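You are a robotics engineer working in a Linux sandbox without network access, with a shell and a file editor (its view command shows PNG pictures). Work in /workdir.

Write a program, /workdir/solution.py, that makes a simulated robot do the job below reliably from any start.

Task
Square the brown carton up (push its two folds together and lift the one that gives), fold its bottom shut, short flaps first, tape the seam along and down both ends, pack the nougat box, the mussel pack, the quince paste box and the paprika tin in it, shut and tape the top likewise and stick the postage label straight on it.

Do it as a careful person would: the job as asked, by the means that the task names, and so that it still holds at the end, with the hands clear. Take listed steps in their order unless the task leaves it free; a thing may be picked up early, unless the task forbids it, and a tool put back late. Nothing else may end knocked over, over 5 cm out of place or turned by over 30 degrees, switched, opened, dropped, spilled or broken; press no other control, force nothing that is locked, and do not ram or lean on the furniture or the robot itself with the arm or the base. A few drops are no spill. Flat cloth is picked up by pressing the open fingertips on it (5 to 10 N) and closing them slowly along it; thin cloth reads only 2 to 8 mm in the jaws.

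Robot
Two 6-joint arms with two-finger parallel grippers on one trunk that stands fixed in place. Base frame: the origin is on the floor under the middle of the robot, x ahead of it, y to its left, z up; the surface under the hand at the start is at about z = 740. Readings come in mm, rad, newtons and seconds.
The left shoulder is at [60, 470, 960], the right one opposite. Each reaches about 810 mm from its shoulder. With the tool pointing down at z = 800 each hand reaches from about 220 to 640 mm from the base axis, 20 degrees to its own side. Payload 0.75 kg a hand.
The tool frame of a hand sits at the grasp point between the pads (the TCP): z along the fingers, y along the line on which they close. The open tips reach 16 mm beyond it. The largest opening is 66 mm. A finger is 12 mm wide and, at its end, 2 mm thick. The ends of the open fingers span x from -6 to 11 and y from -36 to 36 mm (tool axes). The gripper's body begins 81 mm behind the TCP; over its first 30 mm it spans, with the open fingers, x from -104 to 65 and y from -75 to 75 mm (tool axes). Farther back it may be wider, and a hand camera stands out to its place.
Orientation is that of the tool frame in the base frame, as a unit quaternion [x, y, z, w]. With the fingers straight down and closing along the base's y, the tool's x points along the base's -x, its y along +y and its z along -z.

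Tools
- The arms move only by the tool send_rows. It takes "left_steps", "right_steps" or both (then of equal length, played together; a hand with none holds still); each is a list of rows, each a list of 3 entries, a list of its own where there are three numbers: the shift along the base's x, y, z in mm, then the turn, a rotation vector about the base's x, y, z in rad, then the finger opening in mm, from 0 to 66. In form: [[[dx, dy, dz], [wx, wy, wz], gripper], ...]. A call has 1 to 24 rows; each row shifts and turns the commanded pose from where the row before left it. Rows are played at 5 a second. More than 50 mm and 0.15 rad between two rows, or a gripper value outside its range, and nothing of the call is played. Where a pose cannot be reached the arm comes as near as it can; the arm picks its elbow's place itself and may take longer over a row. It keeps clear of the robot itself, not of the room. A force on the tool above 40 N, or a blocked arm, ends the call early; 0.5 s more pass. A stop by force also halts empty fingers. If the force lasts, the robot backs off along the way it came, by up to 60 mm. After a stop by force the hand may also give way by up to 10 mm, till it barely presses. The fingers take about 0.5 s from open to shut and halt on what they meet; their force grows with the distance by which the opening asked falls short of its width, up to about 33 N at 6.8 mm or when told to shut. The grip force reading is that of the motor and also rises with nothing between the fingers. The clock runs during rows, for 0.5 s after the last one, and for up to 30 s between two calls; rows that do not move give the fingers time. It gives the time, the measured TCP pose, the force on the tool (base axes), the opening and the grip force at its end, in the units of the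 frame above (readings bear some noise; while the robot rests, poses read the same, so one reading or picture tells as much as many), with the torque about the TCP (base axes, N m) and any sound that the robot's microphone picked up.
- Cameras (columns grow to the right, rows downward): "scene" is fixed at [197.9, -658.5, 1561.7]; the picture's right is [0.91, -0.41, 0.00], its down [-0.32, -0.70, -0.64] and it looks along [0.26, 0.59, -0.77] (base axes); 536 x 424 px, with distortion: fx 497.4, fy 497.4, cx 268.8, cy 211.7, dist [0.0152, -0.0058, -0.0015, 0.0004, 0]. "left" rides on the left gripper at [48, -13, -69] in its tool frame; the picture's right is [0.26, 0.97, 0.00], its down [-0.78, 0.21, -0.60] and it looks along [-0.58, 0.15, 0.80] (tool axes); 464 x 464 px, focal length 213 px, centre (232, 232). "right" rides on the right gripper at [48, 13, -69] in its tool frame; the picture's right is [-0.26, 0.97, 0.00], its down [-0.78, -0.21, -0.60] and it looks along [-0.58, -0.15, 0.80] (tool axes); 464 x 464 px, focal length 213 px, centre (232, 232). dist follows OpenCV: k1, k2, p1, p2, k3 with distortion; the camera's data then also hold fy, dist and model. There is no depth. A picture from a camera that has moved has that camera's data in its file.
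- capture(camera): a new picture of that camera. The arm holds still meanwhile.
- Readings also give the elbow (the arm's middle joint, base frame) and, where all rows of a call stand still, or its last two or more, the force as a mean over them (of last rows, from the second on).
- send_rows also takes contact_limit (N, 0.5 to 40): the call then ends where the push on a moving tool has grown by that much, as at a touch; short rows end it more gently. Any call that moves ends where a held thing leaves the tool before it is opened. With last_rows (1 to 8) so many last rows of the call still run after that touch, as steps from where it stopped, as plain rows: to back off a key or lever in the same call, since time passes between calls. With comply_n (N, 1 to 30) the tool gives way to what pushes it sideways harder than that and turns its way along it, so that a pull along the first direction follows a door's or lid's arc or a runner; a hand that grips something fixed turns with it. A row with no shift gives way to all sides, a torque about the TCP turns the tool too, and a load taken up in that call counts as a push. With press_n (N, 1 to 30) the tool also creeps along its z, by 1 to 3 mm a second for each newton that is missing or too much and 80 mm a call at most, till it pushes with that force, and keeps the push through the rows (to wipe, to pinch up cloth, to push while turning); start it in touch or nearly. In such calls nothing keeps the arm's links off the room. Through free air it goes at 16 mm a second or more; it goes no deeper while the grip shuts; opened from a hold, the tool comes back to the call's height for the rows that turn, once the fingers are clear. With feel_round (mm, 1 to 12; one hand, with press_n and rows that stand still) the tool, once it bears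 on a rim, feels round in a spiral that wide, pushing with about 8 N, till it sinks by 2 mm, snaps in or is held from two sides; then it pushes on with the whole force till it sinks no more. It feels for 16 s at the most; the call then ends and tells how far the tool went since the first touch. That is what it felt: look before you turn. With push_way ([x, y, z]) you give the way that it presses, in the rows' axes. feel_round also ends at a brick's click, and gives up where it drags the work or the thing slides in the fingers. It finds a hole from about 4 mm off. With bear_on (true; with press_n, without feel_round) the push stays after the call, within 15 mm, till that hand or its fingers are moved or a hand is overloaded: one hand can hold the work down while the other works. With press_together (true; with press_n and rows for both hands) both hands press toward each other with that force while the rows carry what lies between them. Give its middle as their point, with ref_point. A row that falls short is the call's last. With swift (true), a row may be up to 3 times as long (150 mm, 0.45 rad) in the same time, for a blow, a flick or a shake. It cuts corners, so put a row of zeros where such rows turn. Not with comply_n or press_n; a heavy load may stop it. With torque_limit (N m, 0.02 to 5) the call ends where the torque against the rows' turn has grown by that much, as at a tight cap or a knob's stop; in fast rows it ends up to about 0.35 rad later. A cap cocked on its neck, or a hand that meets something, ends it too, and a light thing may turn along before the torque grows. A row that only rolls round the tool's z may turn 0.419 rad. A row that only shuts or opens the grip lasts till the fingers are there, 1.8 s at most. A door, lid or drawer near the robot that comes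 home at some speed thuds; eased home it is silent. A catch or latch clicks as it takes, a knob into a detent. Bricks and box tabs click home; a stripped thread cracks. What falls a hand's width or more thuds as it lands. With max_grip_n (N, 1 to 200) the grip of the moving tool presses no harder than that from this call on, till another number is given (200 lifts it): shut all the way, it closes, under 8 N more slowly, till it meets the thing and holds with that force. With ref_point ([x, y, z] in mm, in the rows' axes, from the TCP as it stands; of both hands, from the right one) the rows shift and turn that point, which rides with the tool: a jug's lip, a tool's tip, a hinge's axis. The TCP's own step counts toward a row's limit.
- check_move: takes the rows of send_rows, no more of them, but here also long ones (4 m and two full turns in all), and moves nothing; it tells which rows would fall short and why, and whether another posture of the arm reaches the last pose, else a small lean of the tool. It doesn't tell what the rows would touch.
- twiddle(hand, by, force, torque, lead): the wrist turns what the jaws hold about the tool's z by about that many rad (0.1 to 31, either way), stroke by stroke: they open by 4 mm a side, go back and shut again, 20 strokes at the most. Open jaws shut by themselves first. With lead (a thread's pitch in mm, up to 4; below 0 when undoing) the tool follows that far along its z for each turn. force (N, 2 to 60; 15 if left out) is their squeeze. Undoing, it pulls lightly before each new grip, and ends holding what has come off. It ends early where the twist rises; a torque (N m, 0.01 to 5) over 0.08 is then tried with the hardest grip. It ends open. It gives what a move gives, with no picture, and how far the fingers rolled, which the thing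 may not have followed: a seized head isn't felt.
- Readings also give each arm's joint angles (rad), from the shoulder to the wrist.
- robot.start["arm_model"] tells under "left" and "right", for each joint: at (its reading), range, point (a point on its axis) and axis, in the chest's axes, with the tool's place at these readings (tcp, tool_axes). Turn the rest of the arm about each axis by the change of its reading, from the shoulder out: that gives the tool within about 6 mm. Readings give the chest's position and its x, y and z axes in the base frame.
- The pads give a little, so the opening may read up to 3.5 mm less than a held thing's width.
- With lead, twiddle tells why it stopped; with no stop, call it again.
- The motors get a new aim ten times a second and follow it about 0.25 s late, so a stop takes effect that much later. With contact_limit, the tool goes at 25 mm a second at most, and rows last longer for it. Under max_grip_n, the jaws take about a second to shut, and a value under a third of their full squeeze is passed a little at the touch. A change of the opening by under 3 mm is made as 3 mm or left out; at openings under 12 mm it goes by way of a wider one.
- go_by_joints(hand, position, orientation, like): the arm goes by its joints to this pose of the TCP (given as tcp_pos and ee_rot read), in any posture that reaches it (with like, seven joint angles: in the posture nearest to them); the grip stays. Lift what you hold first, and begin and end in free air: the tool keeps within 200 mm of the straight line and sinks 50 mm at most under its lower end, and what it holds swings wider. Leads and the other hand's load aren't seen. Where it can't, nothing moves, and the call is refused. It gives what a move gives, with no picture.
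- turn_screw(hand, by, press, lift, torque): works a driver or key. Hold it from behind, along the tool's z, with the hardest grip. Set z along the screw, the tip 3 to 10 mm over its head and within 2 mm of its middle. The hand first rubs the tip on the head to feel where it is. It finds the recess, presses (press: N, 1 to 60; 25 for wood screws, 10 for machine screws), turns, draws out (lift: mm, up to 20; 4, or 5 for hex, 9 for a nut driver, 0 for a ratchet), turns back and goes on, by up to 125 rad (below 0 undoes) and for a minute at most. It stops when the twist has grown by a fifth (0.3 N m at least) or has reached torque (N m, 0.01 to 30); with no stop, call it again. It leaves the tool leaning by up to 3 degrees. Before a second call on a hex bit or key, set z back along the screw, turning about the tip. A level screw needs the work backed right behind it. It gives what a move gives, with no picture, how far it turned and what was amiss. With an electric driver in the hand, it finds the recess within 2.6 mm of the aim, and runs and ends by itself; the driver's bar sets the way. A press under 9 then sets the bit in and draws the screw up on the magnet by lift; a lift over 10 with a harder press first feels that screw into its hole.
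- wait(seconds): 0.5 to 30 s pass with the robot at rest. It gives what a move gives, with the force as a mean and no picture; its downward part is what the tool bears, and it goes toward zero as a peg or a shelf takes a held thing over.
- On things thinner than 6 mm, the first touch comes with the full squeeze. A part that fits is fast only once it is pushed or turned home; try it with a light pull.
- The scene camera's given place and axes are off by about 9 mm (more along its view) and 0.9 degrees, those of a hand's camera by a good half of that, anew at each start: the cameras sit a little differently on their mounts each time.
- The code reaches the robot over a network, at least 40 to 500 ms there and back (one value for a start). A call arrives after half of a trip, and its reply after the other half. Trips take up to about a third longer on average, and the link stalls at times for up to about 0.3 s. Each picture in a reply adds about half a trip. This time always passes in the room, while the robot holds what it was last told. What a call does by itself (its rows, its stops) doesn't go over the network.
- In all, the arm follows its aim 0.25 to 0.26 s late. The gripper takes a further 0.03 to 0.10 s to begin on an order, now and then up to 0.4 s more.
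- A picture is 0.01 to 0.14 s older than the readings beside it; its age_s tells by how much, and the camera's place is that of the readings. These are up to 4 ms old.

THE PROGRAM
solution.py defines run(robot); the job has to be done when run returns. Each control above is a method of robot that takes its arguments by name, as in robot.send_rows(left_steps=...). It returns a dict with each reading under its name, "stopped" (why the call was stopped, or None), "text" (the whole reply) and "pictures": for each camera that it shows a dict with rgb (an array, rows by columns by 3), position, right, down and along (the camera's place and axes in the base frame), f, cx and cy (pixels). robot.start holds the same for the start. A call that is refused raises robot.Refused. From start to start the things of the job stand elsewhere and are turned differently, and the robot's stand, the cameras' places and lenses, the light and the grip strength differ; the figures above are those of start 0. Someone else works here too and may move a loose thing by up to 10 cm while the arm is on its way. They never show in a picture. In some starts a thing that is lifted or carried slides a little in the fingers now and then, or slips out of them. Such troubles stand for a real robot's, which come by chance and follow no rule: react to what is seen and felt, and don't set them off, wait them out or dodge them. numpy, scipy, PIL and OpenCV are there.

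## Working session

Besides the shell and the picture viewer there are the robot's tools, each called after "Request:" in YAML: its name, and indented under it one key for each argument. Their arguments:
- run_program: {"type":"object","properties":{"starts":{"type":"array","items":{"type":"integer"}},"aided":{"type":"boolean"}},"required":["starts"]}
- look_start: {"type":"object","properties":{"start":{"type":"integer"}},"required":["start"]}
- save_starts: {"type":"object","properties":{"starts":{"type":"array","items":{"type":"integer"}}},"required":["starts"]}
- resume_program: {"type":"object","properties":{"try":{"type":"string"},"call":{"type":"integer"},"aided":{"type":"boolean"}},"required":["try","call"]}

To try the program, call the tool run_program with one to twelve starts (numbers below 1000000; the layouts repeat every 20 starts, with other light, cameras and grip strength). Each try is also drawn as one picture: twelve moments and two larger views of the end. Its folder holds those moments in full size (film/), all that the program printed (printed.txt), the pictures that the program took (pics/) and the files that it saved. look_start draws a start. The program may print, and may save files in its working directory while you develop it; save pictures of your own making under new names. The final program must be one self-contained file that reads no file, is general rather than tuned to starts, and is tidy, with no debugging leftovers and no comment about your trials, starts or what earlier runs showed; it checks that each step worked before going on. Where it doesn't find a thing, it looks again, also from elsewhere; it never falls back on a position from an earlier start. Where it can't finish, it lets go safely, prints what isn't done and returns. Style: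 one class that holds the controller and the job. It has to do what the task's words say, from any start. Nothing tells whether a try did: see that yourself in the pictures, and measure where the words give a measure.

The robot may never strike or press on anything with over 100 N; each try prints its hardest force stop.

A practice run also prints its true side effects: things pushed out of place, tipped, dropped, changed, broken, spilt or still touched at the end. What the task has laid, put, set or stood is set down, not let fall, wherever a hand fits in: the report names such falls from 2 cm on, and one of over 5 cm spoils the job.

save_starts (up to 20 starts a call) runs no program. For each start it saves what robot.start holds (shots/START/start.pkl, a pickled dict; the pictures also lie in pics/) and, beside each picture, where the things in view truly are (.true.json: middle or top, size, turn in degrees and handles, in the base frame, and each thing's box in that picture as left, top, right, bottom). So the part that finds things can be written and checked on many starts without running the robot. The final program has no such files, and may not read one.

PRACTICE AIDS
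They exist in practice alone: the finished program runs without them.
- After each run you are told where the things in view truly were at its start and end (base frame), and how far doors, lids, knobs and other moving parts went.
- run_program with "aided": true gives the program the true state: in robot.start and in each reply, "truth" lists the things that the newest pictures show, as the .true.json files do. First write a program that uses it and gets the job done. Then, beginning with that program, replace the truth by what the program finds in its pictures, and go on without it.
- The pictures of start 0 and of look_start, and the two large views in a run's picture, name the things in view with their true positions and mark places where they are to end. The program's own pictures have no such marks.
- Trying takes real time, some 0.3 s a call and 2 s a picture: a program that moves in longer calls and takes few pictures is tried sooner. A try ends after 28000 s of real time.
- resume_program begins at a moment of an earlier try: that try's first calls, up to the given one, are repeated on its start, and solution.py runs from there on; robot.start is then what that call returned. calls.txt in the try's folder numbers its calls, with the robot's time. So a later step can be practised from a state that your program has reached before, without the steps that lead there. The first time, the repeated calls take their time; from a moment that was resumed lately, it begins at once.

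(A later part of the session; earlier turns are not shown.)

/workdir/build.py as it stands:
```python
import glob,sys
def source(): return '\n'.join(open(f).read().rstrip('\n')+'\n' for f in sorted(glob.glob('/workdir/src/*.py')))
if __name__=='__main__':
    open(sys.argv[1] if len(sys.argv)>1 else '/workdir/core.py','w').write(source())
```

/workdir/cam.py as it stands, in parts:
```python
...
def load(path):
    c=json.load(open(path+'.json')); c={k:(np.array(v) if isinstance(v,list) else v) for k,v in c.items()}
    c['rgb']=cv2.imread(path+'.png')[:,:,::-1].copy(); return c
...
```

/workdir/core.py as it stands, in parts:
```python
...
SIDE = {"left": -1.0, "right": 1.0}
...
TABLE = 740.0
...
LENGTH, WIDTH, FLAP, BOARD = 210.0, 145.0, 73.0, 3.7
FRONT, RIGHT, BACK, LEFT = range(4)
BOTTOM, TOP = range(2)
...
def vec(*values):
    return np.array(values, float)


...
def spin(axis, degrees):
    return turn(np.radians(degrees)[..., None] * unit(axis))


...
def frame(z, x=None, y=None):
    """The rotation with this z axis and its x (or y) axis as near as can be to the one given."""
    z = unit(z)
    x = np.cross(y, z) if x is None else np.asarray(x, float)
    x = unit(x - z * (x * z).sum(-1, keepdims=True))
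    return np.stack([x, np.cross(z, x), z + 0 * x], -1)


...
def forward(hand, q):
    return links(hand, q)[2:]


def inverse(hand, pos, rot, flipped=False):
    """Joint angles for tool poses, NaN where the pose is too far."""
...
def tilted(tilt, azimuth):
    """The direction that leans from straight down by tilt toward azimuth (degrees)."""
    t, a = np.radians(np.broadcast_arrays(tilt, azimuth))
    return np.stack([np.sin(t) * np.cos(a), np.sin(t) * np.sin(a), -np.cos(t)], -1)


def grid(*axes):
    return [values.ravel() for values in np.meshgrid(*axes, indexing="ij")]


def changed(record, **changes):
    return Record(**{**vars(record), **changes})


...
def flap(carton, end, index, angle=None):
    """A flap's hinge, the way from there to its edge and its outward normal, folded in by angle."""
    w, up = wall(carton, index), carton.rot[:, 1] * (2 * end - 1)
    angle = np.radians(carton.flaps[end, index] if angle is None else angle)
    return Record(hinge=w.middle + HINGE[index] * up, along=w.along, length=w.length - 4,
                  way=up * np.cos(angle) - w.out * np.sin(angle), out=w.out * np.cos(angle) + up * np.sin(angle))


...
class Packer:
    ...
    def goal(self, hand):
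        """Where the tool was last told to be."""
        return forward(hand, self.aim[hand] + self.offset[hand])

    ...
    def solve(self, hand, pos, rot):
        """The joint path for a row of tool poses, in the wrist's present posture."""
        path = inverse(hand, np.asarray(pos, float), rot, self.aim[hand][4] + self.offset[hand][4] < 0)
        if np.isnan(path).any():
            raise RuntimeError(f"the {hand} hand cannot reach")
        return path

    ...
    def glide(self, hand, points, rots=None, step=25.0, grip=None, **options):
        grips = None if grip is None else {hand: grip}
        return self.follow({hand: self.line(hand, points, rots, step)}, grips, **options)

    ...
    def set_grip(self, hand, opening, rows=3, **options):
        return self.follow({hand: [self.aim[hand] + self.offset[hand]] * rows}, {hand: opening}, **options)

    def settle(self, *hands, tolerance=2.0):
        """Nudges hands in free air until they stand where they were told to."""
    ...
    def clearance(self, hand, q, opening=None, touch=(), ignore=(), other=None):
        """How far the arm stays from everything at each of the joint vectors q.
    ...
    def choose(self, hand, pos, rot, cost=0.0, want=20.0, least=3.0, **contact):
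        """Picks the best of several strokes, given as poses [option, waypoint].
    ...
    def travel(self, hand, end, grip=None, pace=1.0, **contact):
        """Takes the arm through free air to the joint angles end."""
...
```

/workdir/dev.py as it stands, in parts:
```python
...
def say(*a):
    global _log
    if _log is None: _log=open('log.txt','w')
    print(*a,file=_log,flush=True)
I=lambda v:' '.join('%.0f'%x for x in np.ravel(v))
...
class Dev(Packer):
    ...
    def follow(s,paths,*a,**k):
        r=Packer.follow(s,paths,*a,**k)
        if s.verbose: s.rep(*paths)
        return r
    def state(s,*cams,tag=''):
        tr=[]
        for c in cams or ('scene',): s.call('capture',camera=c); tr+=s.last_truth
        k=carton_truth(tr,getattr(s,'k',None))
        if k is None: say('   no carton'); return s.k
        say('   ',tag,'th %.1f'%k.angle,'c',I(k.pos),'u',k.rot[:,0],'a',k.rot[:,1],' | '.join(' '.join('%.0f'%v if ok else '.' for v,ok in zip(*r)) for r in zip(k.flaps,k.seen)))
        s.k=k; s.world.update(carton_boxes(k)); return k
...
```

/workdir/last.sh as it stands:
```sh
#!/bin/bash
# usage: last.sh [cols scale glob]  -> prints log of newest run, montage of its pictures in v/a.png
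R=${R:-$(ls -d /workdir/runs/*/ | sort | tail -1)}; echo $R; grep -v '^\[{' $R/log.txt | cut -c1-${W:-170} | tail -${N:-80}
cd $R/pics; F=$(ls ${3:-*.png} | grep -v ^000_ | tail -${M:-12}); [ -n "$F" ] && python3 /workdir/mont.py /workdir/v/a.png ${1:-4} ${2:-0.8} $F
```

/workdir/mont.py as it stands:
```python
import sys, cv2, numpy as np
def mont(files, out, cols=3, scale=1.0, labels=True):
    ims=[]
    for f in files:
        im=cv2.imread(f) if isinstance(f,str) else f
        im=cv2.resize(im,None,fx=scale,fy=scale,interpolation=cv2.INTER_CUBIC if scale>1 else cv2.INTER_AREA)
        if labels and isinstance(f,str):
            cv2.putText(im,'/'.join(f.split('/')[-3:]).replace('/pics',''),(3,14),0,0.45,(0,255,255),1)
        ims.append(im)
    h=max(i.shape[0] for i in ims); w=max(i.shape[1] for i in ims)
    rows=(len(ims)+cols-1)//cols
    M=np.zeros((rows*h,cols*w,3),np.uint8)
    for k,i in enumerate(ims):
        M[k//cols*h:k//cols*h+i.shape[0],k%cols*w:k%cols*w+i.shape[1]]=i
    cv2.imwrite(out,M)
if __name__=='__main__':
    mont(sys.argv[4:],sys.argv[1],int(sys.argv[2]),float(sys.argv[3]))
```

Request:
run_program:
  starts: [6]
  aided: true

```text
start 6: the program ran to its end; ended at 50 s after 36 calls; force stops 1, the hardest at 40 N; side effects: none; picture: runs/036_start6/film.png
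truly, at the start (base frame, mm): brown carton middle [431.0, -128.0, 742.0], turned -90.0 degrees; nougat box middle [572.0, 200.0, 759.0], turned 87.0 degrees; brown carton inside top [388.0, -128.0, 816.0], turned -90.0 degrees; mussel pack middle [486.0, 193.0, 762.0], turned 82.0 degrees; quince paste box middle [398.0, 326.0, 766.0], turned 81.0 degrees; paprika tin middle [518.0, 315.0, 781.0], turned 91.0 degrees; postage label middle [372.0, 203.0, 823.0], turned 85.0 degrees; label feeder middle [346.0, 206.0, 785.0], turned 85.0 degrees; brown carton left bottom flap middle [349.0, -95.0, 748.0], turned to 0.0 degrees (shut 90.0, open 0.0); brown carton front bottom flap middle [345.0, -128.0, 742.0], turned to 0.0 degrees (shut 90.0, open 0.0); brown carton left wall middle [431.0, -95.0, 748.0], turned to 2.0 degrees (shut 90.0, open 0.0); parcel board middle [451.0, 246.0, 744.0], turned 85.0 degrees; brown carton left top flap middle [512.0, -95.0, 748.0], turned to 0.0 degrees (shut 90.0, open 0.0); brown carton back bottom flap middle [346.0, -273.0, 751.0], turned to 0.0 degrees (shut 90.0, open 0.0); brown carton front top flap middle [516.0, -128.0, 742.0], turned to 0.0 degrees (shut 90.0, open 0.0); brown carton back wall middle [431.0, -273.0, 751.0], turned to 178.0 degrees (shut 90.0, open 0.0)
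truly, at the end (base frame, mm): brown carton middle [421.0, -151.0, 742.0], turned -102.0 degrees; nougat box middle [572.0, 200.0, 759.0], turned 87.0 degrees; brown carton inside top [380.0, -142.0, 816.0], turned -102.0 degrees; mussel pack middle [486.0, 193.0, 762.0], turned 82.0 degrees; quince paste box middle [398.0, 326.0, 766.0], turned 81.0 degrees; paprika tin middle [518.0, 315.0, 781.0], turned 91.0 degrees; postage label middle [372.0, 203.0, 823.0], turned 85.0 degrees; brown carton left wall middle [432.0, -100.0, 793.0], turned to 41.8 degrees (shut 90.0, open 0.0); brown carton left bottom flap middle [352.0, -83.0, 793.0], turned to 0.0 degrees (shut 90.0, open 0.0); brown carton left top flap middle [511.0, -116.0, 793.0], turned to 0.0 degrees (shut 90.0, open 0.0); brown carton back wall middle [399.0, -257.0, 842.0], turned to 138.2 degrees (shut 90.0, open 0.0); brown carton right wall middle [389.0, -308.0, 791.0], turned to 41.8 degrees (shut 90.0, open 0.0); brown carton back top flap middle [483.0, -274.0, 842.0], turned to 0.0 degrees (shut 90.0, open 0.0); brown carton back bottom flap middle [316.0, -239.0, 842.0], turned to 0.0 degrees (shut 90.0, open 0.0); brown carton right top flap middle [468.0, -324.0, 790.0], turned to -0.0 degrees (shut 90.0, open 0.0); brown carton right bottom flap middle [309.0, -291.0, 790.0], turned to 0.0 degrees (shut 90.0, open 0.0)
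truly, parts that move: brown carton left bottom flap turns from 90 (shut) to 0 (open) degrees: 0 at the start, 0 to 0 on the way, 0 at the end; brown carton front bottom flap turns from 90 (shut) to 0 (open) degrees: 0 at the start, 0 to 0.5 on the way, 0.5 at the end; brown carton left wall turns from 90 (shut) to 0 (open) degrees: 2 at the start, 2 to 103.7 on the way, 41.8 at the end; brown carton left top flap turns from 90 (shut) to 0 (open) degrees: 0 at the start, 0 to 0 on the way, 0 at the end; brown carton back bottom flap turns from 90 (shut) to 0 (open) degrees: 0 at the start, 0 to 0 on the way, 0 at the end; brown carton front top flap turns from 90 (shut) to 0 (open) degrees: 0 at the start, 0 to 1.1 on the way, 1.1 at the end; brown carton back wall turns from 90 (shut) to 0 (open) degrees: 178 at the start, 76.3 to 178 on the way, 138.2 at the end; brown carton back top flap turns from 90 (shut) to 0 (open) degrees: 0 at the start, 0 to 0 on the way, 0 at the end
CK open 36
```

```bash
cd /workdir && M=6 ./last.sh 3 0.7
```

```text
/workdir/runs/036_start6/
     th 2.0 c 431 -200 746 u [ 0. -1.  0.] a [1. 0. 0.] 0 . 0 0 | 0 . . 0
     th 2.0 c 411 -168 746 u [-0.17 -0.98  0.  ] a [ 0.98 -0.17  0.  ] 0 . 0 0 | 0 . 0 0
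[13]  l 449 34 758 e 2 1 6 F -10 9 10 | r 377 -367 760 e 1 -2 0 F -7 -2 4
[14]  r 377 -365 760 e 1 1 0 F -6 0 3
[15]  r 376 -365 759 e 0 1 -0 F 3 3 3
[16]  r 374 -366 760 e -2 -0 -0 F 7 1 -7
[17]  r 383 -337 759 e 1 -7 -1 F -13 -16 19
[18]  r 382 -328 773 e -1 -6 -3 F -3 -8 -8
[19]  r 385 -326 782 e -0 -14 -5 F -5 -19 -7
     th 10.6 c 424 -144 757 u [-0.17 -0.99 -0.01] a [ 0.99 -0.17  0.  ] 0 . 0 0 | 0 . 0 0
[21]  l 456 41 758 e 9 10 -1 F 6 4 -8 | r 386 -315 817 e 0 -5 -3 F -1 -7 -7
[22]  l 454 34 758 e 10 12 -1 F 3 8 9 | r 387 -313 849 e 1 -6 -2 F 0 -7 -5
[23]  l 447 10 758 e 5 6 -1 F -8 13 6 | r 386 -308 870 e -1 -3 -2 F -1 -3 -8
[24]  l 448 -10 758 e 11 11 0 F -10 21 10 | r 391 -304 884 e 3 -5 5 F -1 -7 2
  STOPPED stopped in row 5 (left hand): the force on the tool passed its limit at 40 N (the readings are from after the 
[25]  l 451 -11 757 e 0 0 0 F 0 0 2 | r 398 -293 891 e 0 0 0 F 4 1 1
[26]  l 449 -30 767 e 16 9 11 F -8 18 6 | r 409 -239 904 e 12 4 27 F -4 -4 21
     th 103.7 c 430 -140 825 u [-0.25 -0.96 -0.09] a [ 0.97 -0.25  0.  ] . -0 0 0 | . -0 0 0
[28]  l 443 -35 766 e 9 1 8 F 1 4 -7 | r 398 -282 903 e 8 3 26 F 4 1 16
     th 86.3 c 421 -163 823 u [-0.22 -0.97 -0.08] a [ 0.98 -0.22 -0.  ] 0 -0 0 0 | . -0 0 0
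[30]  l 444 -36 768 e 10 0 11 F 8 -2 -8 | r 391 -324 891 e 7 -2 22 F -0 -6 16
     th 69.2 c 416 -184 818 u [-0.21 -0.97 -0.08] a [ 0.98 -0.21 -0.01] 0 -0 0 0 | . -0 0 0
[32]  l 445 -37 769 e 10 -0 12 F 9 -2 -8 | r 380 -369 856 e 4 -4 8 F 2 -6 10
     th 45.5 c 411 -207 800 u [-0.2  -0.98 -0.08] a [ 0.98 -0.2   0.  ] 0 -0 0 0 | 1 . 0 0
[34]  l 451 20 861 e 6 -4 14 F 12 -10 -6 | r 374 -388 942 e 2 -0 5 F 0 0 -7
     th 41.8 c 410 -204 792 u [-0.2  -0.98 -0.  ] a [ 0.98 -0.2   0.  ] . 0 0 0 | . -0 0 0
CK open call 36 t 50.2
```

```bash
cd /workdir && cat >> st1.py <<'EOF'
def moved(k,R,about_pt,shift=0):
    return changed(k,pos=about_pt+R@(k.pos-about_pt)+shift,rot=R@k.rot)
def pinch_options(k,end,index,offs,gammas,betas,depth=8):
    f=flap(k,end,index); o,g,b,fl=grid(offs,gammas,betas,[0,180])
    z0=-f.way*np.cos(np.radians(g))[:,None]+f.along*np.sin(np.radians(g))[:,None]
    R=spin(f.along,b)@frame(z0,y=f.out)@spin(Z,fl)
    P=f.hinge+(spin(f.along,b)@(f.way*(FLAP-depth)+f.out*BOARD/2))+o[:,None]*f.along
    return P,R,o,g,b
def stand(d):
    k=d.state(); d.verbose=False
    d.travel('left',inverse('left',vec(380,150,1050),frame(tilted(20,-60),x=-X)))
    f=flap(k,BOTTOM,BACK); u=k.rot[:,0]
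    P,R,o,g,b=pinch_options(k,BOTTOM,BACK,[-60,-40,-20,0],[-15,0,15,30,45,60],[-30,-20,-10,0,10,20,30])
    # carton path
    target=k.pos*[1,1,0]+vec(0,40,0); target[0]=400
    def at(phi,lift):
        kk=moved(k,spin(-u,phi),k.pos); pts=np.array([flap(kk,TOP,i).hinge+FLAP*flap(kk,TOP,i).way for i in (FRONT,BACK)])
        e=pts[0]; kk.pos=kk.pos+(TABLE+lift-e[2])*Z; return kk,e-kk.pos*0
    kend,_=at(90,0); kend.pos[:2]=target[:2]; fe=flap(kend,TOP,FRONT); edge=fe.hinge+FLAP*fe.way
    path=[]
    for phi in (0,15,30,45,60,70,80,90):
        kk=moved(kend,spin(-u,phi-90),edge); w=max(1-phi/60,0); k0=moved(kend,spin(-u,-90),edge)
        kk.pos=kk.pos+(k.pos-k0.pos)*w+Z*(12 if 0<phi<60 else 0); path.append(kk)
    PP=[P-60*R[...,2]];RR=[R]
    for kk in path:
        T=kk.rot@k.rot.T; ff=flap(kk,BOTTOM,BACK); un=spin(ff.along,-b*min(1,len(PP)/4-.25))
        p=(P-k.pos)@T.T+kk.pos; PP.append(ff.hinge+np.einsum('nij,nj->ni',un,p-ff.hinge)); RR.append(un@T@R)
    PP=np.stack(PP,1);RR=np.stack(RR,1)
    best=d.choose('right',PP,RR,cost=np.abs(b)/20+np.abs(g)/40,opening=45,ignore=('carton',))
    i=best.index; say('opt',o[i],g[i],b[i],best.room,best.score,best.q[[0,1,-1]])
    d.travel('right',best.q[0],grip=45); d.settle('right'); d.verbose=True
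    d.glide('right',best.pos[1],best.rot[1]); d.set_grip('right',0); d.state()
    for j in (3,5,7,8):
        j0={3:2,5:4,7:6,8:8}[j]
        d.glide('right',best.pos[j0:j+1],best.rot[j0:j+1]); d.state(); say('   want',I(path[j-1].pos),path[j-1].rot[:,1])
    d.ck('stood')
EOF
cat > solution.py <<'EOF'
exec(open('/workdir/dev.py').read()); exec(open('/workdir/st1.py').read())
def run(robot):
    d=Dev(robot,6); stand(d)
EOF
cat > fake.py <<'EOF'
# offline dry run of solution.py from a checkpoint, with an ideal robot
import sys,pickle,glob,numpy as np
exec(open('/workdir/solution.py').read())
ck=sorted(glob.glob('/workdir/runs/%s*/ck_*.pkl'%sys.argv[1]),key=lambda f:float(f.split('ck_')[1][:-4]))[int(sys.argv[2]) if len(sys.argv)>2 else -1]
class Fake:
    class Refused(Exception): pass
    def __init__(s): s.start=pickle.load(open(ck,'rb'))['now']
def call(s,name,**kw):
    s.n+=1; r=dict(s.now); r['stopped']=None
    for h in SIDE:
        p,R=forward(h,s.aim[h]); r[h+'_tcp_pos']=p.tolist(); r[h+'_ee_rot']=Rotation.from_matrix(R).as_quat().tolist(); r[h+'_joint angles']=np.insert(s.aim[h],2,0).tolist()
    s.now=r; return r
Dev.call=call; Dev.state=lambda s,*a,**k:s.k; Dev.ck=lambda s,n='':None
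_log=sys.stdout
run(Fake())
EOF
python3 fake.py 036
```

```text
loaded /workdir/runs/036_start6/ck_50.20.pkl
opt 0 0 30 23.757416537835084 3.0298355844484215 [[ 1.51  0.15  2.36 -1.14  1.23  0.91]
 [ 1.32  0.25  2.39 -1.33  1.1   0.99]
 [ 0.57  0.33  1.41 -0.    1.4  -0.8 ]]
[39]  r 297 -236 874 e -0 0 -0 F 1 1 -7 gap 66.1
[40]  r 297 -236 874 e -0 0 -0 F 1 1 -7 gap 66.1
[41]  r 289 -215 969 e 0 0 0 F 1 1 -7 gap 66.1
   want 361 -175 856 [ 0.85 -0.18 -0.5 ]
[42]  r 310 -201 992 e -0 0 -0 F 1 1 -7 gap 66.1
   want 334 -150 869 [ 0.49 -0.1  -0.87]
[43]  r 397 -218 988 e 0 0 0 F 1 1 -7 gap 66.1
   want 379 -159 868 [ 0.17 -0.04 -0.98]
[44]  r 438 -227 975 e 0 0 0 F 1 1 -7 gap 66.1
   want 400 -164 862 [ 0.  0. -1.]
```

```bash
cd /workdir && python3 - <<'EOF'
s=open('st1.py').read()
s=s.replace("""    d.travel('right',best.q[0],grip=45); d.settle('right'); d.verbose=True
    d.glide('right',best.pos[1],best.rot[1]); d.set_grip('right',0); d.state()""","""    p0=f.hinge+f.way*(FLAP-8)+f.out*2+o[i]*f.along
    d.travel('right',inverse('right',p0-60*best.rot[1][:,2],best.rot[1],best.q[0,4]<0),grip=55); d.settle('right'); d.verbose=True
    d.glide('right',p0,best.rot[1]); d.state('scene','right'); d.set_grip('right',0); d.state(); d.glide('right',best.pos[1],best.rot[1]); d.state()""")
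open('st1.py','w').write(s)
EOF
python3 fake.py 036 | tail -3
```

```text
   want 379 -159 868 [ 0.17 -0.04 -0.98]
[45]  r 438 -227 975 e 0 0 0 F 1 1 -7 gap 66.1
   want 400 -164 862 [ 0.  0. -1.]
```

Request:
resume_program:
  try: "runs/036_start6"
  call: 36
  aided: true

```text
start 6: the program ran to its end; ended at 70 s after 20 calls; force stops 1, the hardest at 40 N; side effects: none; picture: runs/037_start6/film.png
truly, at the start (base frame, mm): brown carton middle [431.0, -128.0, 742.0], turned -90.0 degrees; nougat box middle [572.0, 200.0, 759.0], turned 87.0 degrees; brown carton inside top [388.0, -128.0, 816.0], turned -90.0 degrees; mussel pack middle [486.0, 193.0, 762.0], turned 82.0 degrees; quince paste box middle [398.0, 326.0, 766.0], turned 81.0 degrees; paprika tin middle [518.0, 315.0, 781.0], turned 91.0 degrees; postage label middle [372.0, 203.0, 823.0], turned 85.0 degrees; label feeder middle [346.0, 206.0, 785.0], turned 85.0 degrees; brown carton left bottom flap middle [349.0, -95.0, 748.0], turned to 0.0 degrees (shut 90.0, open 0.0); brown carton front bottom flap middle [345.0, -128.0, 742.0], turned to 0.0 degrees (shut 90.0, open 0.0); brown carton left wall middle [431.0, -95.0, 748.0], turned to 2.0 degrees (shut 90.0, open 0.0); parcel board middle [451.0, 246.0, 744.0], turned 85.0 degrees; brown carton left top flap middle [512.0, -95.0, 748.0], turned to 0.0 degrees (shut 90.0, open 0.0); brown carton back bottom flap middle [346.0, -273.0, 751.0], turned to 0.0 degrees (shut 90.0, open 0.0); brown carton front top flap middle [516.0, -128.0, 742.0], turned to 0.0 degrees (shut 90.0, open 0.0); brown carton back wall middle [431.0, -273.0, 751.0], turned to 178.0 degrees (shut 90.0, open 0.0)
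truly, at the end (base frame, mm): brown carton middle [421.0, -151.0, 742.0], turned -102.0 degrees; nougat box middle [572.0, 200.0, 759.0], turned 87.0 degrees; brown carton inside top [380.0, -142.0, 816.0], turned -102.0 degrees; mussel pack middle [486.0, 193.0, 762.0], turned 82.0 degrees; quince paste box middle [398.0, 326.0, 766.0], turned 81.0 degrees; paprika tin middle [518.0, 315.0, 781.0], turned 91.0 degrees; postage label middle [372.0, 203.0, 823.0], turned 85.0 degrees; brown carton back wall middle [399.0, -257.0, 842.0], turned to 138.2 degrees (shut 90.0, open 0.0); brown carton back top flap middle [483.0, -274.0, 842.0], turned to 0.0 degrees (shut 90.0, open 0.0); brown carton back bottom flap middle [316.0, -239.0, 842.0], turned to 0.0 degrees (shut 90.0, open 0.0); brown carton right top flap middle [468.0, -324.0, 790.0], turned to -0.0 degrees (shut 90.0, open 0.0); brown carton left wall middle [432.0, -100.0, 793.0], turned to 41.8 degrees (shut 90.0, open 0.0); brown carton left top flap middle [511.0, -116.0, 793.0], turned to 0.0 degrees (shut 90.0, open 0.0); brown carton right bottom flap middle [309.0, -291.0, 790.0], turned to 0.0 degrees (shut 90.0, open 0.0); brown carton left bottom flap middle [352.0, -83.0, 793.0], turned to 0.0 degrees (shut 90.0, open 0.0); brown carton front top flap middle [504.0, -168.0, 742.0], turned to 1.0 degrees (shut 90.0, open 0.0)
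truly, parts that move: brown carton left bottom flap turns from 90 (shut) to 0 (open) degrees: 0 at the start, 0 to 0 on the way, 0 at the end; brown carton front bottom flap turns from 90 (shut) to 0 (open) degrees: 0 at the start, 0 to 0.5 on the way, 0.5 at the end; brown carton left wall turns from 90 (shut) to 0 (open) degrees: 2 at the start, 2 to 103.7 on the way, 41.8 at the end; brown carton left top flap turns from 90 (shut) to 0 (open) degrees: 0 at the start, 0 to 0 on the way, 0 at the end; brown carton back bottom flap turns from 90 (shut) to 0 (open) degrees: 0 at the start, 0 to 0 on the way, 0 at the end; brown carton front top flap turns from 90 (shut) to 0 (open) degrees: 0 at the start, 0 to 1.1 on the way, 1 at the end; brown carton back wall turns from 90 (shut) to 0 (open) degrees: 178 at the start, 76.3 to 178 on the way, 138.2 at the end; brown carton back top flap turns from 90 (shut) to 0 (open) degrees: 0 at the start, 0 to 0 on the way, 0 at the end
CK stood 56
```

```bash
cd /workdir && M=8 ./last.sh 4 0.7
```

```text
/workdir/runs/037_start6/
loaded /workdir/runs/036_start6/ck_50.20.pkl
     th 41.8 c 410 -204 792 u [-0.2  -0.98 -0.  ] a [ 0.98 -0.2   0.  ] . 0 0 0 | . -0 0 0
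opt 0 0 30 23.757416537835084 3.0417066234166192 [[ 1.51  0.15  2.36 -1.14  1.23  0.91]
 [ 1.32  0.25  2.39 -1.33  1.1   0.99]
 [ 0.57  0.33  1.41 -0.    1.4  -0.8 ]]
  ! right hand out of reach, appro row 1 (row 1: the arm would meet the robot's body; short by 3.0 mm and 0.0 rad)
[41]  r 252 -226 865 e 0 0 0 F -1 3 4 gap 54.9
     th 41.8 c 410 -204 792 u [-0.2  -0.98 -0.  ] a [ 0.98 -0.2   0.  ] 0 0 0 0 | . -0 0 .
[44]  r 253 -228 864 e 1 -1 -1 F -0 -1 3 gap 0.0
     th 41.8 c 410 -204 792 u [-0.2  -0.98 -0.  ] a [ 0.98 -0.2   0.  ] 0 0 0 0 | . -0 0 .
[46]  r 298 -236 874 e 0 0 0 F -1 5 -6 gap 0.0
     th 41.8 c 410 -204 792 u [-0.2  -0.98 -0.  ] a [ 0.98 -0.2   0.  ] 0 0 0 0 | . -0 0 .
[48]  r 290 -216 968 e 1 -1 -1 F -0 0 -6 gap 0.0
     th 41.8 c 410 -204 792 u [-0.2  -0.98 -0.  ] a [ 0.98 -0.2   0.  ] 0 0 0 0 | . -0 0 .
   want 361 -175 856 [ 0.85 -0.18 -0.5 ]
[50]  r 311 -201 990 e 1 -0 -2 F -4 -7 -2 gap 0.0
     th 41.8 c 410 -204 792 u [-0.2  -0.98 -0.  ] a [ 0.98 -0.2   0.  ] 0 0 0 0 | . -0 0 .
   want 334 -150 869 [ 0.49 -0.1  -0.87]
[52]  r 397 -220 987 e 0 -2 -2 F -9 -6 -3 gap 0.0
     th 41.8 c 410 -204 792 u [-0.2  -0.98  0.  ] a [ 0.98 -0.2   0.  ] . 0 0 0 | . -0 0 0
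   want 379 -159 868 [ 0.17 -0.04 -0.98]
[54]  r 438 -228 973 e -0 -1 -2 F -12 -6 -3 gap 0.0
     th 41.8 c 410 -204 792 u [-0.2  -0.98  0.  ] a [ 0.98 -0.2   0.  ] . 0 0 0 | . -0 0 0
   want 400 -164 862 [ 0.  0. -1.]
CK stood call 56 t 70.3
```

View /workdir/v/a.png

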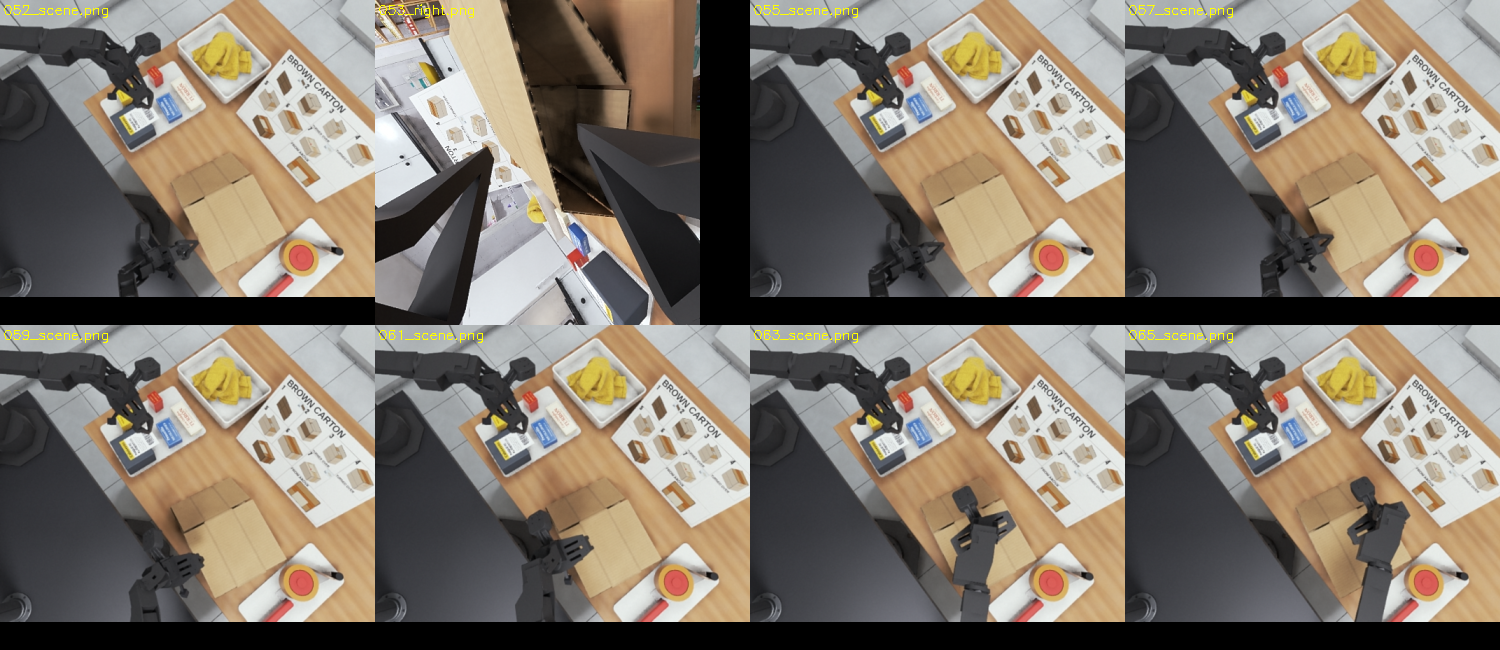

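```bash
cd /workdir && python3 - <<'EOF'
s=open('st1.py').read()
s=s.replace("    PP=[P-60*R[...,2]];RR=[R]\n","    p0=f.hinge+f.way*(FLAP-8)+f.out*2+o[:,None]*f.along; PP=[p0-50*R[...,2],p0];RR=[R,R]\n").replace("len(PP)/4-.25","len(PP)/4-.5")
a=s.index("    p0=f.hinge+f.way*(FLAP-8)+f.out*2+o[i]"); b=s.index("    d.ck('stood')")
s=s[:a]+"""    d.travel('right',best.q[0],grip=55); d.settle('right'); d.verbose=True
    d.glide('right',best.pos[1],best.rot[1]); d.set_grip('right',0); d.state()
    for j0,j in ((2,4),(5,6),(7,8),(9,9)):
        d.glide('right',best.pos[j0:j+1],best.rot[j0:j+1]); d.state(); say('   want',I(path[j-2].pos),path[j-2].rot[:,1])
"""+s[b:]
s=s.replace("opening=45,ignore=('carton',))","opening=45,ignore=('carton',),least=10)").replace("[-30,-20,-10,0,10,20,30])","[0,10,20,30,40])")
open('st1.py','w').write(s)
EOF
python3 fake.py 036 | head -5
```

```text
loaded /workdir/runs/036_start6/ck_50.20.pkl
opt 0 -15 40 10.474008205513442 7.581430824140671 [[ 1.39  0.31  2.13 -0.87  1.27  0.68]
 [ 1.28  0.38  2.19 -0.98  1.15  0.74]
 [ 0.65  0.47  1.21 -0.17  1.66 -0.72]]
[39]  r 288 -234 842 e -0 0 0 F 1 1 -7 gap 66.1Traceback (most recent call last):
  File "/workdir/fake.py", line 15, in <module>
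    run(Fake())
    ~~~^^^^^^^^
  File "<string>", line 3, in run
  File "<string>", line 69, in stand
  File "/workdir/core.py", line 351, in glide
    return self.follow({hand: self.line(hand, points, rots, step)}, grips, **options)
           ~~~~~~~~~~~^^^^^^^^^^^^^^^^^^^^^^^^^^^^^^^^^^^^^^^^^^^^^^^^^^^^^^^^^^^^^^^
  File "<string>", line 71, in follow
  File "<string>", line 68, in rep
  File "<string>", line 12, in say
BrokenPipeError: [Errno 32] Broken pipe
Exception ignored on flushing sys.stdout:
BrokenPipeError: [Errno 32] Broken pipe
```

Request:
resume_program:
  try: "runs/036_start6"
  call: 36
  aided: true

```text
start 6: the program ran to its end; ended at 69 s after 16 calls; force stops 0; side effects: carton back bottom is still touched; picture: runs/038_start6/film.png
truly, at the start (base frame, mm): brown carton middle [431.0, -128.0, 742.0], turned -90.0 degrees; nougat box middle [572.0, 200.0, 759.0], turned 87.0 degrees; brown carton inside top [388.0, -128.0, 816.0], turned -90.0 degrees; mussel pack middle [486.0, 193.0, 762.0], turned 82.0 degrees; quince paste box middle [398.0, 326.0, 766.0], turned 81.0 degrees; paprika tin middle [518.0, 315.0, 781.0], turned 91.0 degrees; postage label middle [372.0, 203.0, 823.0], turned 85.0 degrees; label feeder middle [346.0, 206.0, 785.0], turned 85.0 degrees; brown carton left bottom flap middle [349.0, -95.0, 748.0], turned to 0.0 degrees (shut 90.0, open 0.0); brown carton front bottom flap middle [345.0, -128.0, 742.0], turned to 0.0 degrees (shut 90.0, open 0.0); brown carton left wall middle [431.0, -95.0, 748.0], turned to 2.0 degrees (shut 90.0, open 0.0); parcel board middle [451.0, 246.0, 744.0], turned 85.0 degrees; brown carton left top flap middle [512.0, -95.0, 748.0], turned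 to 0.0 degrees (shut 90.0, open 0.0); brown carton back bottom flap middle [346.0, -273.0, 751.0], turned to 0.0 degrees (shut 90.0, open 0.0); brown carton front top flap middle [516.0, -128.0, 742.0], turned to 0.0 degrees (shut 90.0, open 0.0); brown carton back wall middle [431.0, -273.0, 751.0], turned to 178.0 degrees (shut 90.0, open 0.0)
truly, at the end (base frame, mm): brown carton middle [375.0, -96.0, 862.0], turned -101.0 degrees; nougat box middle [572.0, 200.0, 759.0], turned 87.0 degrees; brown carton inside top [448.0, -110.0, 905.0], turned -101.0 degrees; mussel pack middle [486.0, 193.0, 762.0], turned 82.0 degrees; quince paste box middle [398.0, 326.0, 766.0], turned 81.0 degrees; paprika tin middle [518.0, 315.0, 781.0], turned 91.0 degrees; postage label middle [372.0, 203.0, 823.0], turned 85.0 degrees; brown carton back bottom flap middle [439.0, -229.0, 947.0], turned to -0.0 degrees (shut 90.0, open 0.0); brown carton right bottom flap middle [385.0, -266.0, 943.0], turned to 0.0 degrees (shut 90.0, open 0.0); brown carton back wall middle [440.0, -228.0, 862.0], turned to 144.2 degrees (shut 90.0, open 0.0); brown carton right wall middle [386.0, -266.0, 862.0], turned to 35.8 degrees (shut 90.0, open 0.0); brown carton front bottom flap middle [375.0, -96.0, 947.0], turned to 0.4 degrees (shut 90.0, open 0.0); brown carton left bottom flap middle [429.0, -59.0, 944.0], turned to 0.0 degrees (shut 90.0, open 0.0); brown carton back top flap middle [441.0, -228.0, 777.0], turned to -0.8 degrees (shut 90.0, open 0.0); brown carton left wall middle [429.0, -58.0, 862.0], turned to 35.8 degrees (shut 90.0, open 0.0); brown carton right top flap middle [387.0, -265.0, 780.0], turned to 1.1 degrees (shut 90.0, open 0.0)
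truly, parts that move: brown carton left bottom flap turns from 90 (shut) to 0 (open) degrees: 0 at the start, 0 to 0 on the way, 0 at the end; brown carton front bottom flap turns from 90 (shut) to 0 (open) degrees: 0 at the start, 0 to 0.5 on the way, 0.4 at the end; brown carton left wall turns from 90 (shut) to 0 (open) degrees: 2 at the start, 2 to 41.8 on the way, 35.8 at the end; brown carton left top flap turns from 90 (shut) to 0 (open) degrees: 0 at the start, 0 to 0 on the way, 0 at the end; brown carton back bottom flap turns from 90 (shut) to 0 (open) degrees: 0 at the start, -13.8 to 0 on the way, -0 at the end; brown carton front top flap turns from 90 (shut) to 0 (open) degrees: 0 at the start, 0 to 0 on the way, 0 at the end; brown carton back wall turns from 90 (shut) to 0 (open) degrees: 178 at the start, 138.2 to 178 on the way, 144.2 at the end; brown carton right wall turns from 90 (shut) to 0 (open) degrees: 41.8 at the start, 2 to 41.8 on the way, 35.8 at the end
CK stood 52
```

```bash
cd /workdir && M=5 ./last.sh 3 0.8
```

```text
/workdir/runs/038_start6/
loaded /workdir/runs/036_start6/ck_50.20.pkl
     th 41.8 c 410 -204 792 u [-0.2  -0.98  0.  ] a [ 0.98 -0.2   0.  ] . 0 0 0 | . -0 0 0
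opt 0 -15 40 10.463020466044327 7.592815974029459 [[ 1.39  0.31  2.13 -0.88  1.27  0.68]
 [ 1.28  0.38  2.19 -0.99  1.15  0.74]
 [ 0.65  0.47  1.21 -0.17  1.66 -0.72]]
[41]  r 289 -234 845 e 1 -1 3 F 0 2 5 gap 54.9
[42]  r 290 -235 845 e 2 -2 3 F -1 -2 5 gap 3.1
     th 2.0 c 403 -185 784 u [-0.22 -0.98  0.  ] a [ 0.92 -0.2  -0.34] 0 0 -14 0 | . 1 -1 .
[44]  r 294 -215 975 e 1 1 2 F -0 2 -6 gap 2.4
     th 35.9 c 350 -166 857 u [-0.2  -0.98  0.  ] a [ 0.69 -0.14 -0.71] 0 0 -4 0 | . 1 -1 .
   want 361 -175 856 [ 0.85 -0.18 -0.5 ]
[46]  r 311 -200 995 e 1 0 3 F -5 -10 -2 gap 2.4
     th 40.7 c 342 -150 868 u [-0.19 -0.98 -0.  ] a [ 0.55 -0.11 -0.83] 0 0 -3 0 | . 1 -1 .
   want 334 -150 869 [ 0.49 -0.1  -0.87]
[48]  r 398 -218 993 e 1 0 5 F -8 -9 -1 gap 2.4
     th 37.4 c 386 -158 868 u [-0.19 -0.98 -0.  ] a [ 0.2  -0.04 -0.98] 0 0 -1 0 | . 1 -1 .
   want 379 -160 868 [ 0.17 -0.04 -0.98]
[50]  r 440 -227 982 e 2 -1 6 F -10 -9 -2 gap 2.4
     th 35.8 c 408 -163 862 u [-0.19 -0.98 -0.  ] a [ 0.01  0.   -1.  ] 0 0 -0 0 | . 1 -1 .
   want 400 -164 862 [ 0. -0. -1.]
CK stood call 52 t 68.7
```

View /workdir/v/a.png

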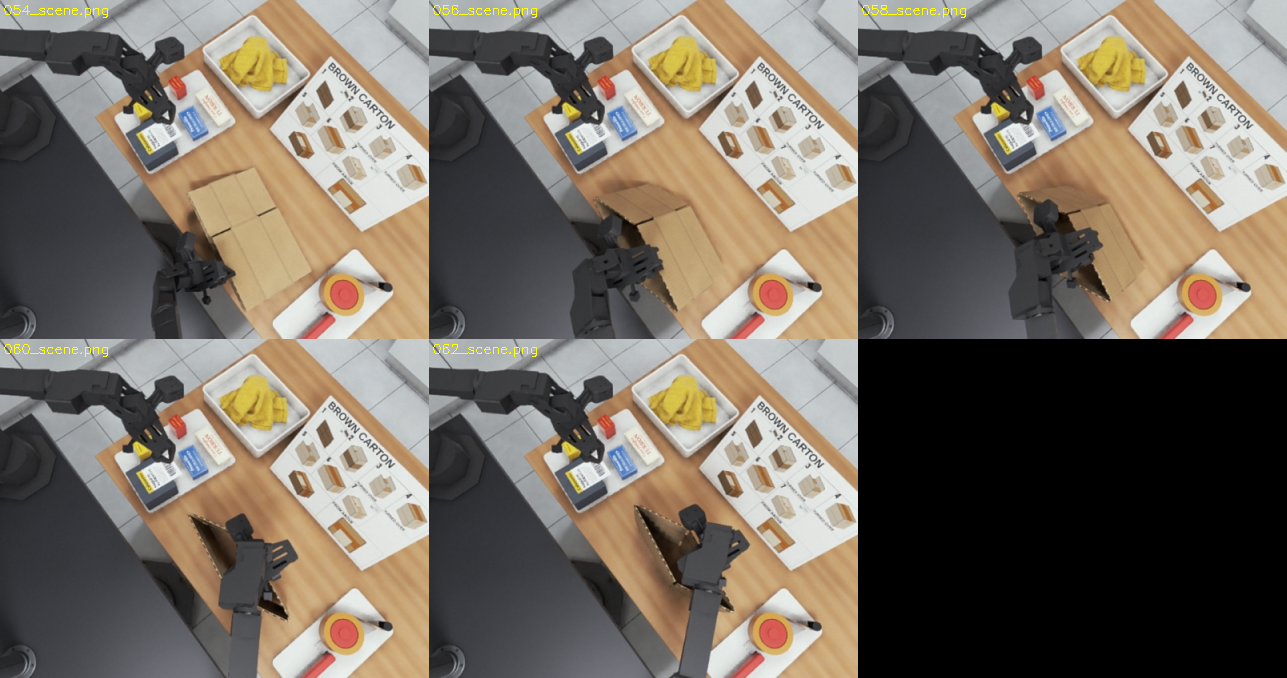

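```bash
cd /workdir && cat >> st1.py <<'EOF'
def overbend(d):
    k=d.state(); d.verbose=False
    P,R,o,g,b=pinch_options(k,BOTTOM,FRONT,[-70,-50,-30,-10,10],[0,20,35,50,60],[0],depth=10)
    f0=flap(k,BOTTOM,FRONT); b0=flap(k,BOTTOM,BACK)
    def shear(th):
        kk=changed(k,angle=th); return flap(kk,BOTTOM,FRONT).hinge-f0.hinge, flap(kk,BOTTOM,BACK).hinge-b0.hinge
    PP=np.stack([P-50*R[...,2],P],1)
    best=d.choose('left',PP,R[:,None],cost=np.abs(g)/40,opening=30,touch=('carton flap 00',),least=3); i=best.index
    say('opt',o[i],g[i],best.room,best.q)
    d.travel('left',best.q[0],grip=30); d.settle('left'); d.verbose=True
    d.glide('left',best.pos[1]); d.set_grip('left',0); d.state()
    G={h:d.goal(h) for h in SIDE}
    def go(t0,t1):
        ths=np.linspace(t0,t1,int(abs(t1-t0)/5)+2)[1:]; S=np.array([shear(t) for t in ths])
        d.follow({h:d.solve(h,G[h][0]+S[:,j],np.broadcast_to(G[h][1],(len(ths),3,3))) for j,h in enumerate(SIDE)})
    go(k.angle,90); d.state(); d.ck('90')
    last=90
    for top in (110,125,135):
        go(last,top); d.state(); go(top,top-35); last=top-35
        d.set_grip('left',40); d.state(tag='free'); d.call('wait',seconds=5); kk=d.state(tag='5s'); d.set_grip('left',0)
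    d.ck('bent')
EOF
sed -i 's/stand(d)/overbend(d)/' solution.py; python3 fake.py 038 2>&1| head -5
```

```text
loaded /workdir/runs/038_start6/ck_68.70.pkl
opt -10 35 9.70374200058598 [[0.88 0.71 0.76 0.47 1.28 2.22]
 [0.92 0.81 0.71 0.47 1.22 2.23]]
[54]  l 376 -87 973 e 0 -0 0 F 4 -5 1 gap 65.8
[55]  l 376 -87 973 e 0 -0 0 F 4 -5 1 gap 65.8
```

Request:
resume_program:
  try: "runs/038_start6"
  call: 52
  aided: true

```text
start 6: the program crashed; ended at 83 s after 12 calls; force stops 0; side effects: carton back bottom is still touched; carton front bottom is still touched; picture: runs/039_start6/film.png
truly, at the start (base frame, mm): brown carton middle [431.0, -128.0, 742.0], turned -90.0 degrees; nougat box middle [572.0, 200.0, 759.0], turned 87.0 degrees; brown carton inside top [388.0, -128.0, 816.0], turned -90.0 degrees; mussel pack middle [486.0, 193.0, 762.0], turned 82.0 degrees; quince paste box middle [398.0, 326.0, 766.0], turned 81.0 degrees; paprika tin middle [518.0, 315.0, 781.0], turned 91.0 degrees; postage label middle [372.0, 203.0, 823.0], turned 85.0 degrees; label feeder middle [346.0, 206.0, 785.0], turned 85.0 degrees; brown carton left bottom flap middle [349.0, -95.0, 748.0], turned to 0.0 degrees (shut 90.0, open 0.0); brown carton front bottom flap middle [345.0, -128.0, 742.0], turned to 0.0 degrees (shut 90.0, open 0.0); brown carton left wall middle [431.0, -95.0, 748.0], turned to 2.0 degrees (shut 90.0, open 0.0); parcel board middle [451.0, 246.0, 744.0], turned 85.0 degrees; brown carton left top flap middle [512.0, -95.0, 748.0], turned to 0.0 degrees (shut 90.0, open 0.0); brown carton back bottom flap middle [346.0, -273.0, 751.0], turned to 0.0 degrees (shut 90.0, open 0.0); brown carton front top flap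 middle [516.0, -128.0, 742.0], turned to 0.0 degrees (shut 90.0, open 0.0); brown carton back wall middle [431.0, -273.0, 751.0], turned to 178.0 degrees (shut 90.0, open 0.0)
truly, at the end (base frame, mm): brown carton middle [335.0, -146.0, 862.0], turned -100.0 degrees; nougat box middle [572.0, 200.0, 759.0], turned 87.0 degrees; brown carton inside top [408.0, -159.0, 904.0], turned -100.0 degrees; mussel pack middle [486.0, 193.0, 762.0], turned 82.0 degrees; quince paste box middle [398.0, 326.0, 766.0], turned 81.0 degrees; paprika tin middle [518.0, 315.0, 781.0], turned 91.0 degrees; postage label middle [372.0, 203.0, 823.0], turned 85.0 degrees; brown carton back bottom flap middle [479.0, -179.0, 947.0], turned to 0.5 degrees (shut 90.0, open 0.0); brown carton front bottom flap middle [335.0, -146.0, 947.0], turned to -0.1 degrees (shut 90.0, open 0.0); brown carton back wall middle [480.0, -178.0, 862.0], turned to 92.8 degrees (shut 90.0, open 0.0); brown carton left bottom flap middle [426.0, -57.0, 943.0], turned to 0.0 degrees (shut 90.0, open 0.0); brown carton right bottom flap middle [388.0, -267.0, 943.0], turned to 0.0 degrees (shut 90.0, open 0.0); brown carton left wall middle [426.0, -57.0, 862.0], turned to 87.2 degrees (shut 90.0, open 0.0); brown carton right wall middle [389.0, -267.0, 861.0], turned to 87.2 degrees (shut 90.0, open 0.0); brown carton back top flap middle [480.0, -178.0, 777.0], turned to -0.6 degrees (shut 90.0, open 0.0); brown carton front top flap middle [336.0, -145.0, 777.0], turned to 1.4 degrees (shut 90.0, open 0.0)
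truly, parts that move: brown carton left bottom flap turns from 90 (shut) to 0 (open) degrees: 0 at the start, 0 to 0 on the way, 0 at the end; brown carton front bottom flap turns from 90 (shut) to 0 (open) degrees: 0 at the start, -0.3 to 0.5 on the way, -0.1 at the end; brown carton left wall turns from 90 (shut) to 0 (open) degrees: 2 at the start, 2 to 87.2 on the way, 87.2 at the end; brown carton left top flap turns from 90 (shut) to 0 (open) degrees: 0 at the start, 0 to 0 on the way, 0 at the end; brown carton back bottom flap turns from 90 (shut) to 0 (open) degrees: 0 at the start, -13.8 to 0.5 on the way, 0.5 at the end; brown carton front top flap turns from 90 (shut) to 0 (open) degrees: 0 at the start, 0 to 2.4 on the way, 1.4 at the end; brown carton back wall turns from 90 (shut) to 0 (open) degrees: 178 at the start, 92.8 to 178 on the way, 92.8 at the end; brown carton right wall turns from 90 (shut) to 0 (open) degrees: 41.8 at the start, 2 to 87.2 on the way, 87.2 at the end
CK 90 64
Traceback (most recent call last):
  File "solution.py", line 3, in run
    d=Dev(robot,6); overbend(d)
                    ~~~~~~~~^^^
  File "<string>", line 89, in overbend
  File "<string>", line 85, in go
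  File "/workdir/core.py", line 334, in solve
    raise RuntimeError(f"the {hand} hand cannot reach")
RuntimeError: the left hand cannot reach
```

```bash
cd /workdir && M=12 ./last.sh 4 0.7
```

```text
/workdir/runs/039_start6/
loaded /workdir/runs/038_start6/ck_68.70.pkl
     th 35.8 c 407 -162 862 u [-0.19 -0.98 -0.  ] a [ 0.01  0.   -1.  ] 0 0 -0 0 | . 1 -1 .
opt -10 35 9.70374200058643 [[0.88 0.71 0.76 0.48 1.29 2.21]
 [0.92 0.81 0.72 0.47 1.22 2.22]]
[59]  l 374 -88 980 e -3 -2 7 F -12 17 -4 gap 29.7
[60]  l 375 -89 980 e -2 -3 7 F -0 4 3 gap 2.4
     th 35.8 c 408 -161 862 u [-0.19 -0.98 -0.  ] a [ 0.01  0.   -1.  ] -0 0 -0 0 | 2 . -1 .
[62]  l 335 -139 979 e -1 -0 6 F -9 18 -1 gap 2.4 | r 482 -177 982 e 3 -2 6 F -16 -16 -5 gap 2.4
     th 87.1 c 407 -162 862 u [-0.18 -0.98 -0.  ] a [ 0.  0. -1.] -0 0 0 0 | 1 . -1 .
CK 90 call 64 t 82.7
```

View /workdir/v/a.png

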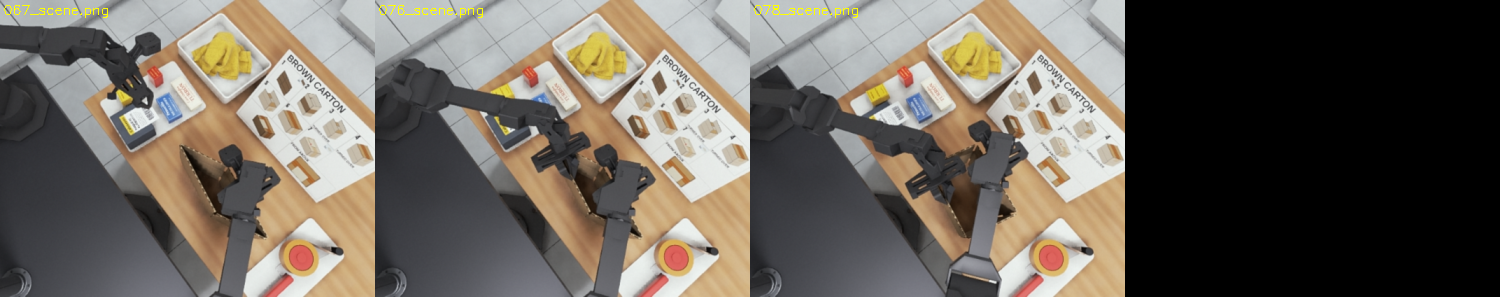

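```bash
cd /workdir && cat >> st1.py <<'EOF'
def overbend2(d):
    k=d.state(); G=d.goal('right'); u=k.rot[:,0]
    def off(th): kk=changed(k,angle=th); return flap(kk,BOTTOM,BACK).hinge-flap(kk,BOTTOM,FRONT).hinge
    def go(t0,t1):
        ths=np.linspace(t0,t1,int(abs(t1-t0)/5)+2)[1:]; S=np.array([off(t)-off(k.angle) for t in ths])
        q=d.solve('right',G[0]+S,np.broadcast_to(G[1],(len(ths),3,3))); say('room',d.clearance('right',q,ignore=('carton',)).min()); d.follow({'right':q})
    last=k.angle
    for top in (108,122,135):
        go(last,top); d.state(); go(top,top-32); last=top-32
        d.set_grip('left',50); d.state(tag='free'); d.call('wait',seconds=5); kk=d.state(tag='5s'); d.set_grip('left',0)
    d.ck('bent')
EOF
sed -i 's/overbend(d)/overbend2(d)/' solution.py; python3 fake.py 039 2>&1| grep room
```

```text
(no output)
```

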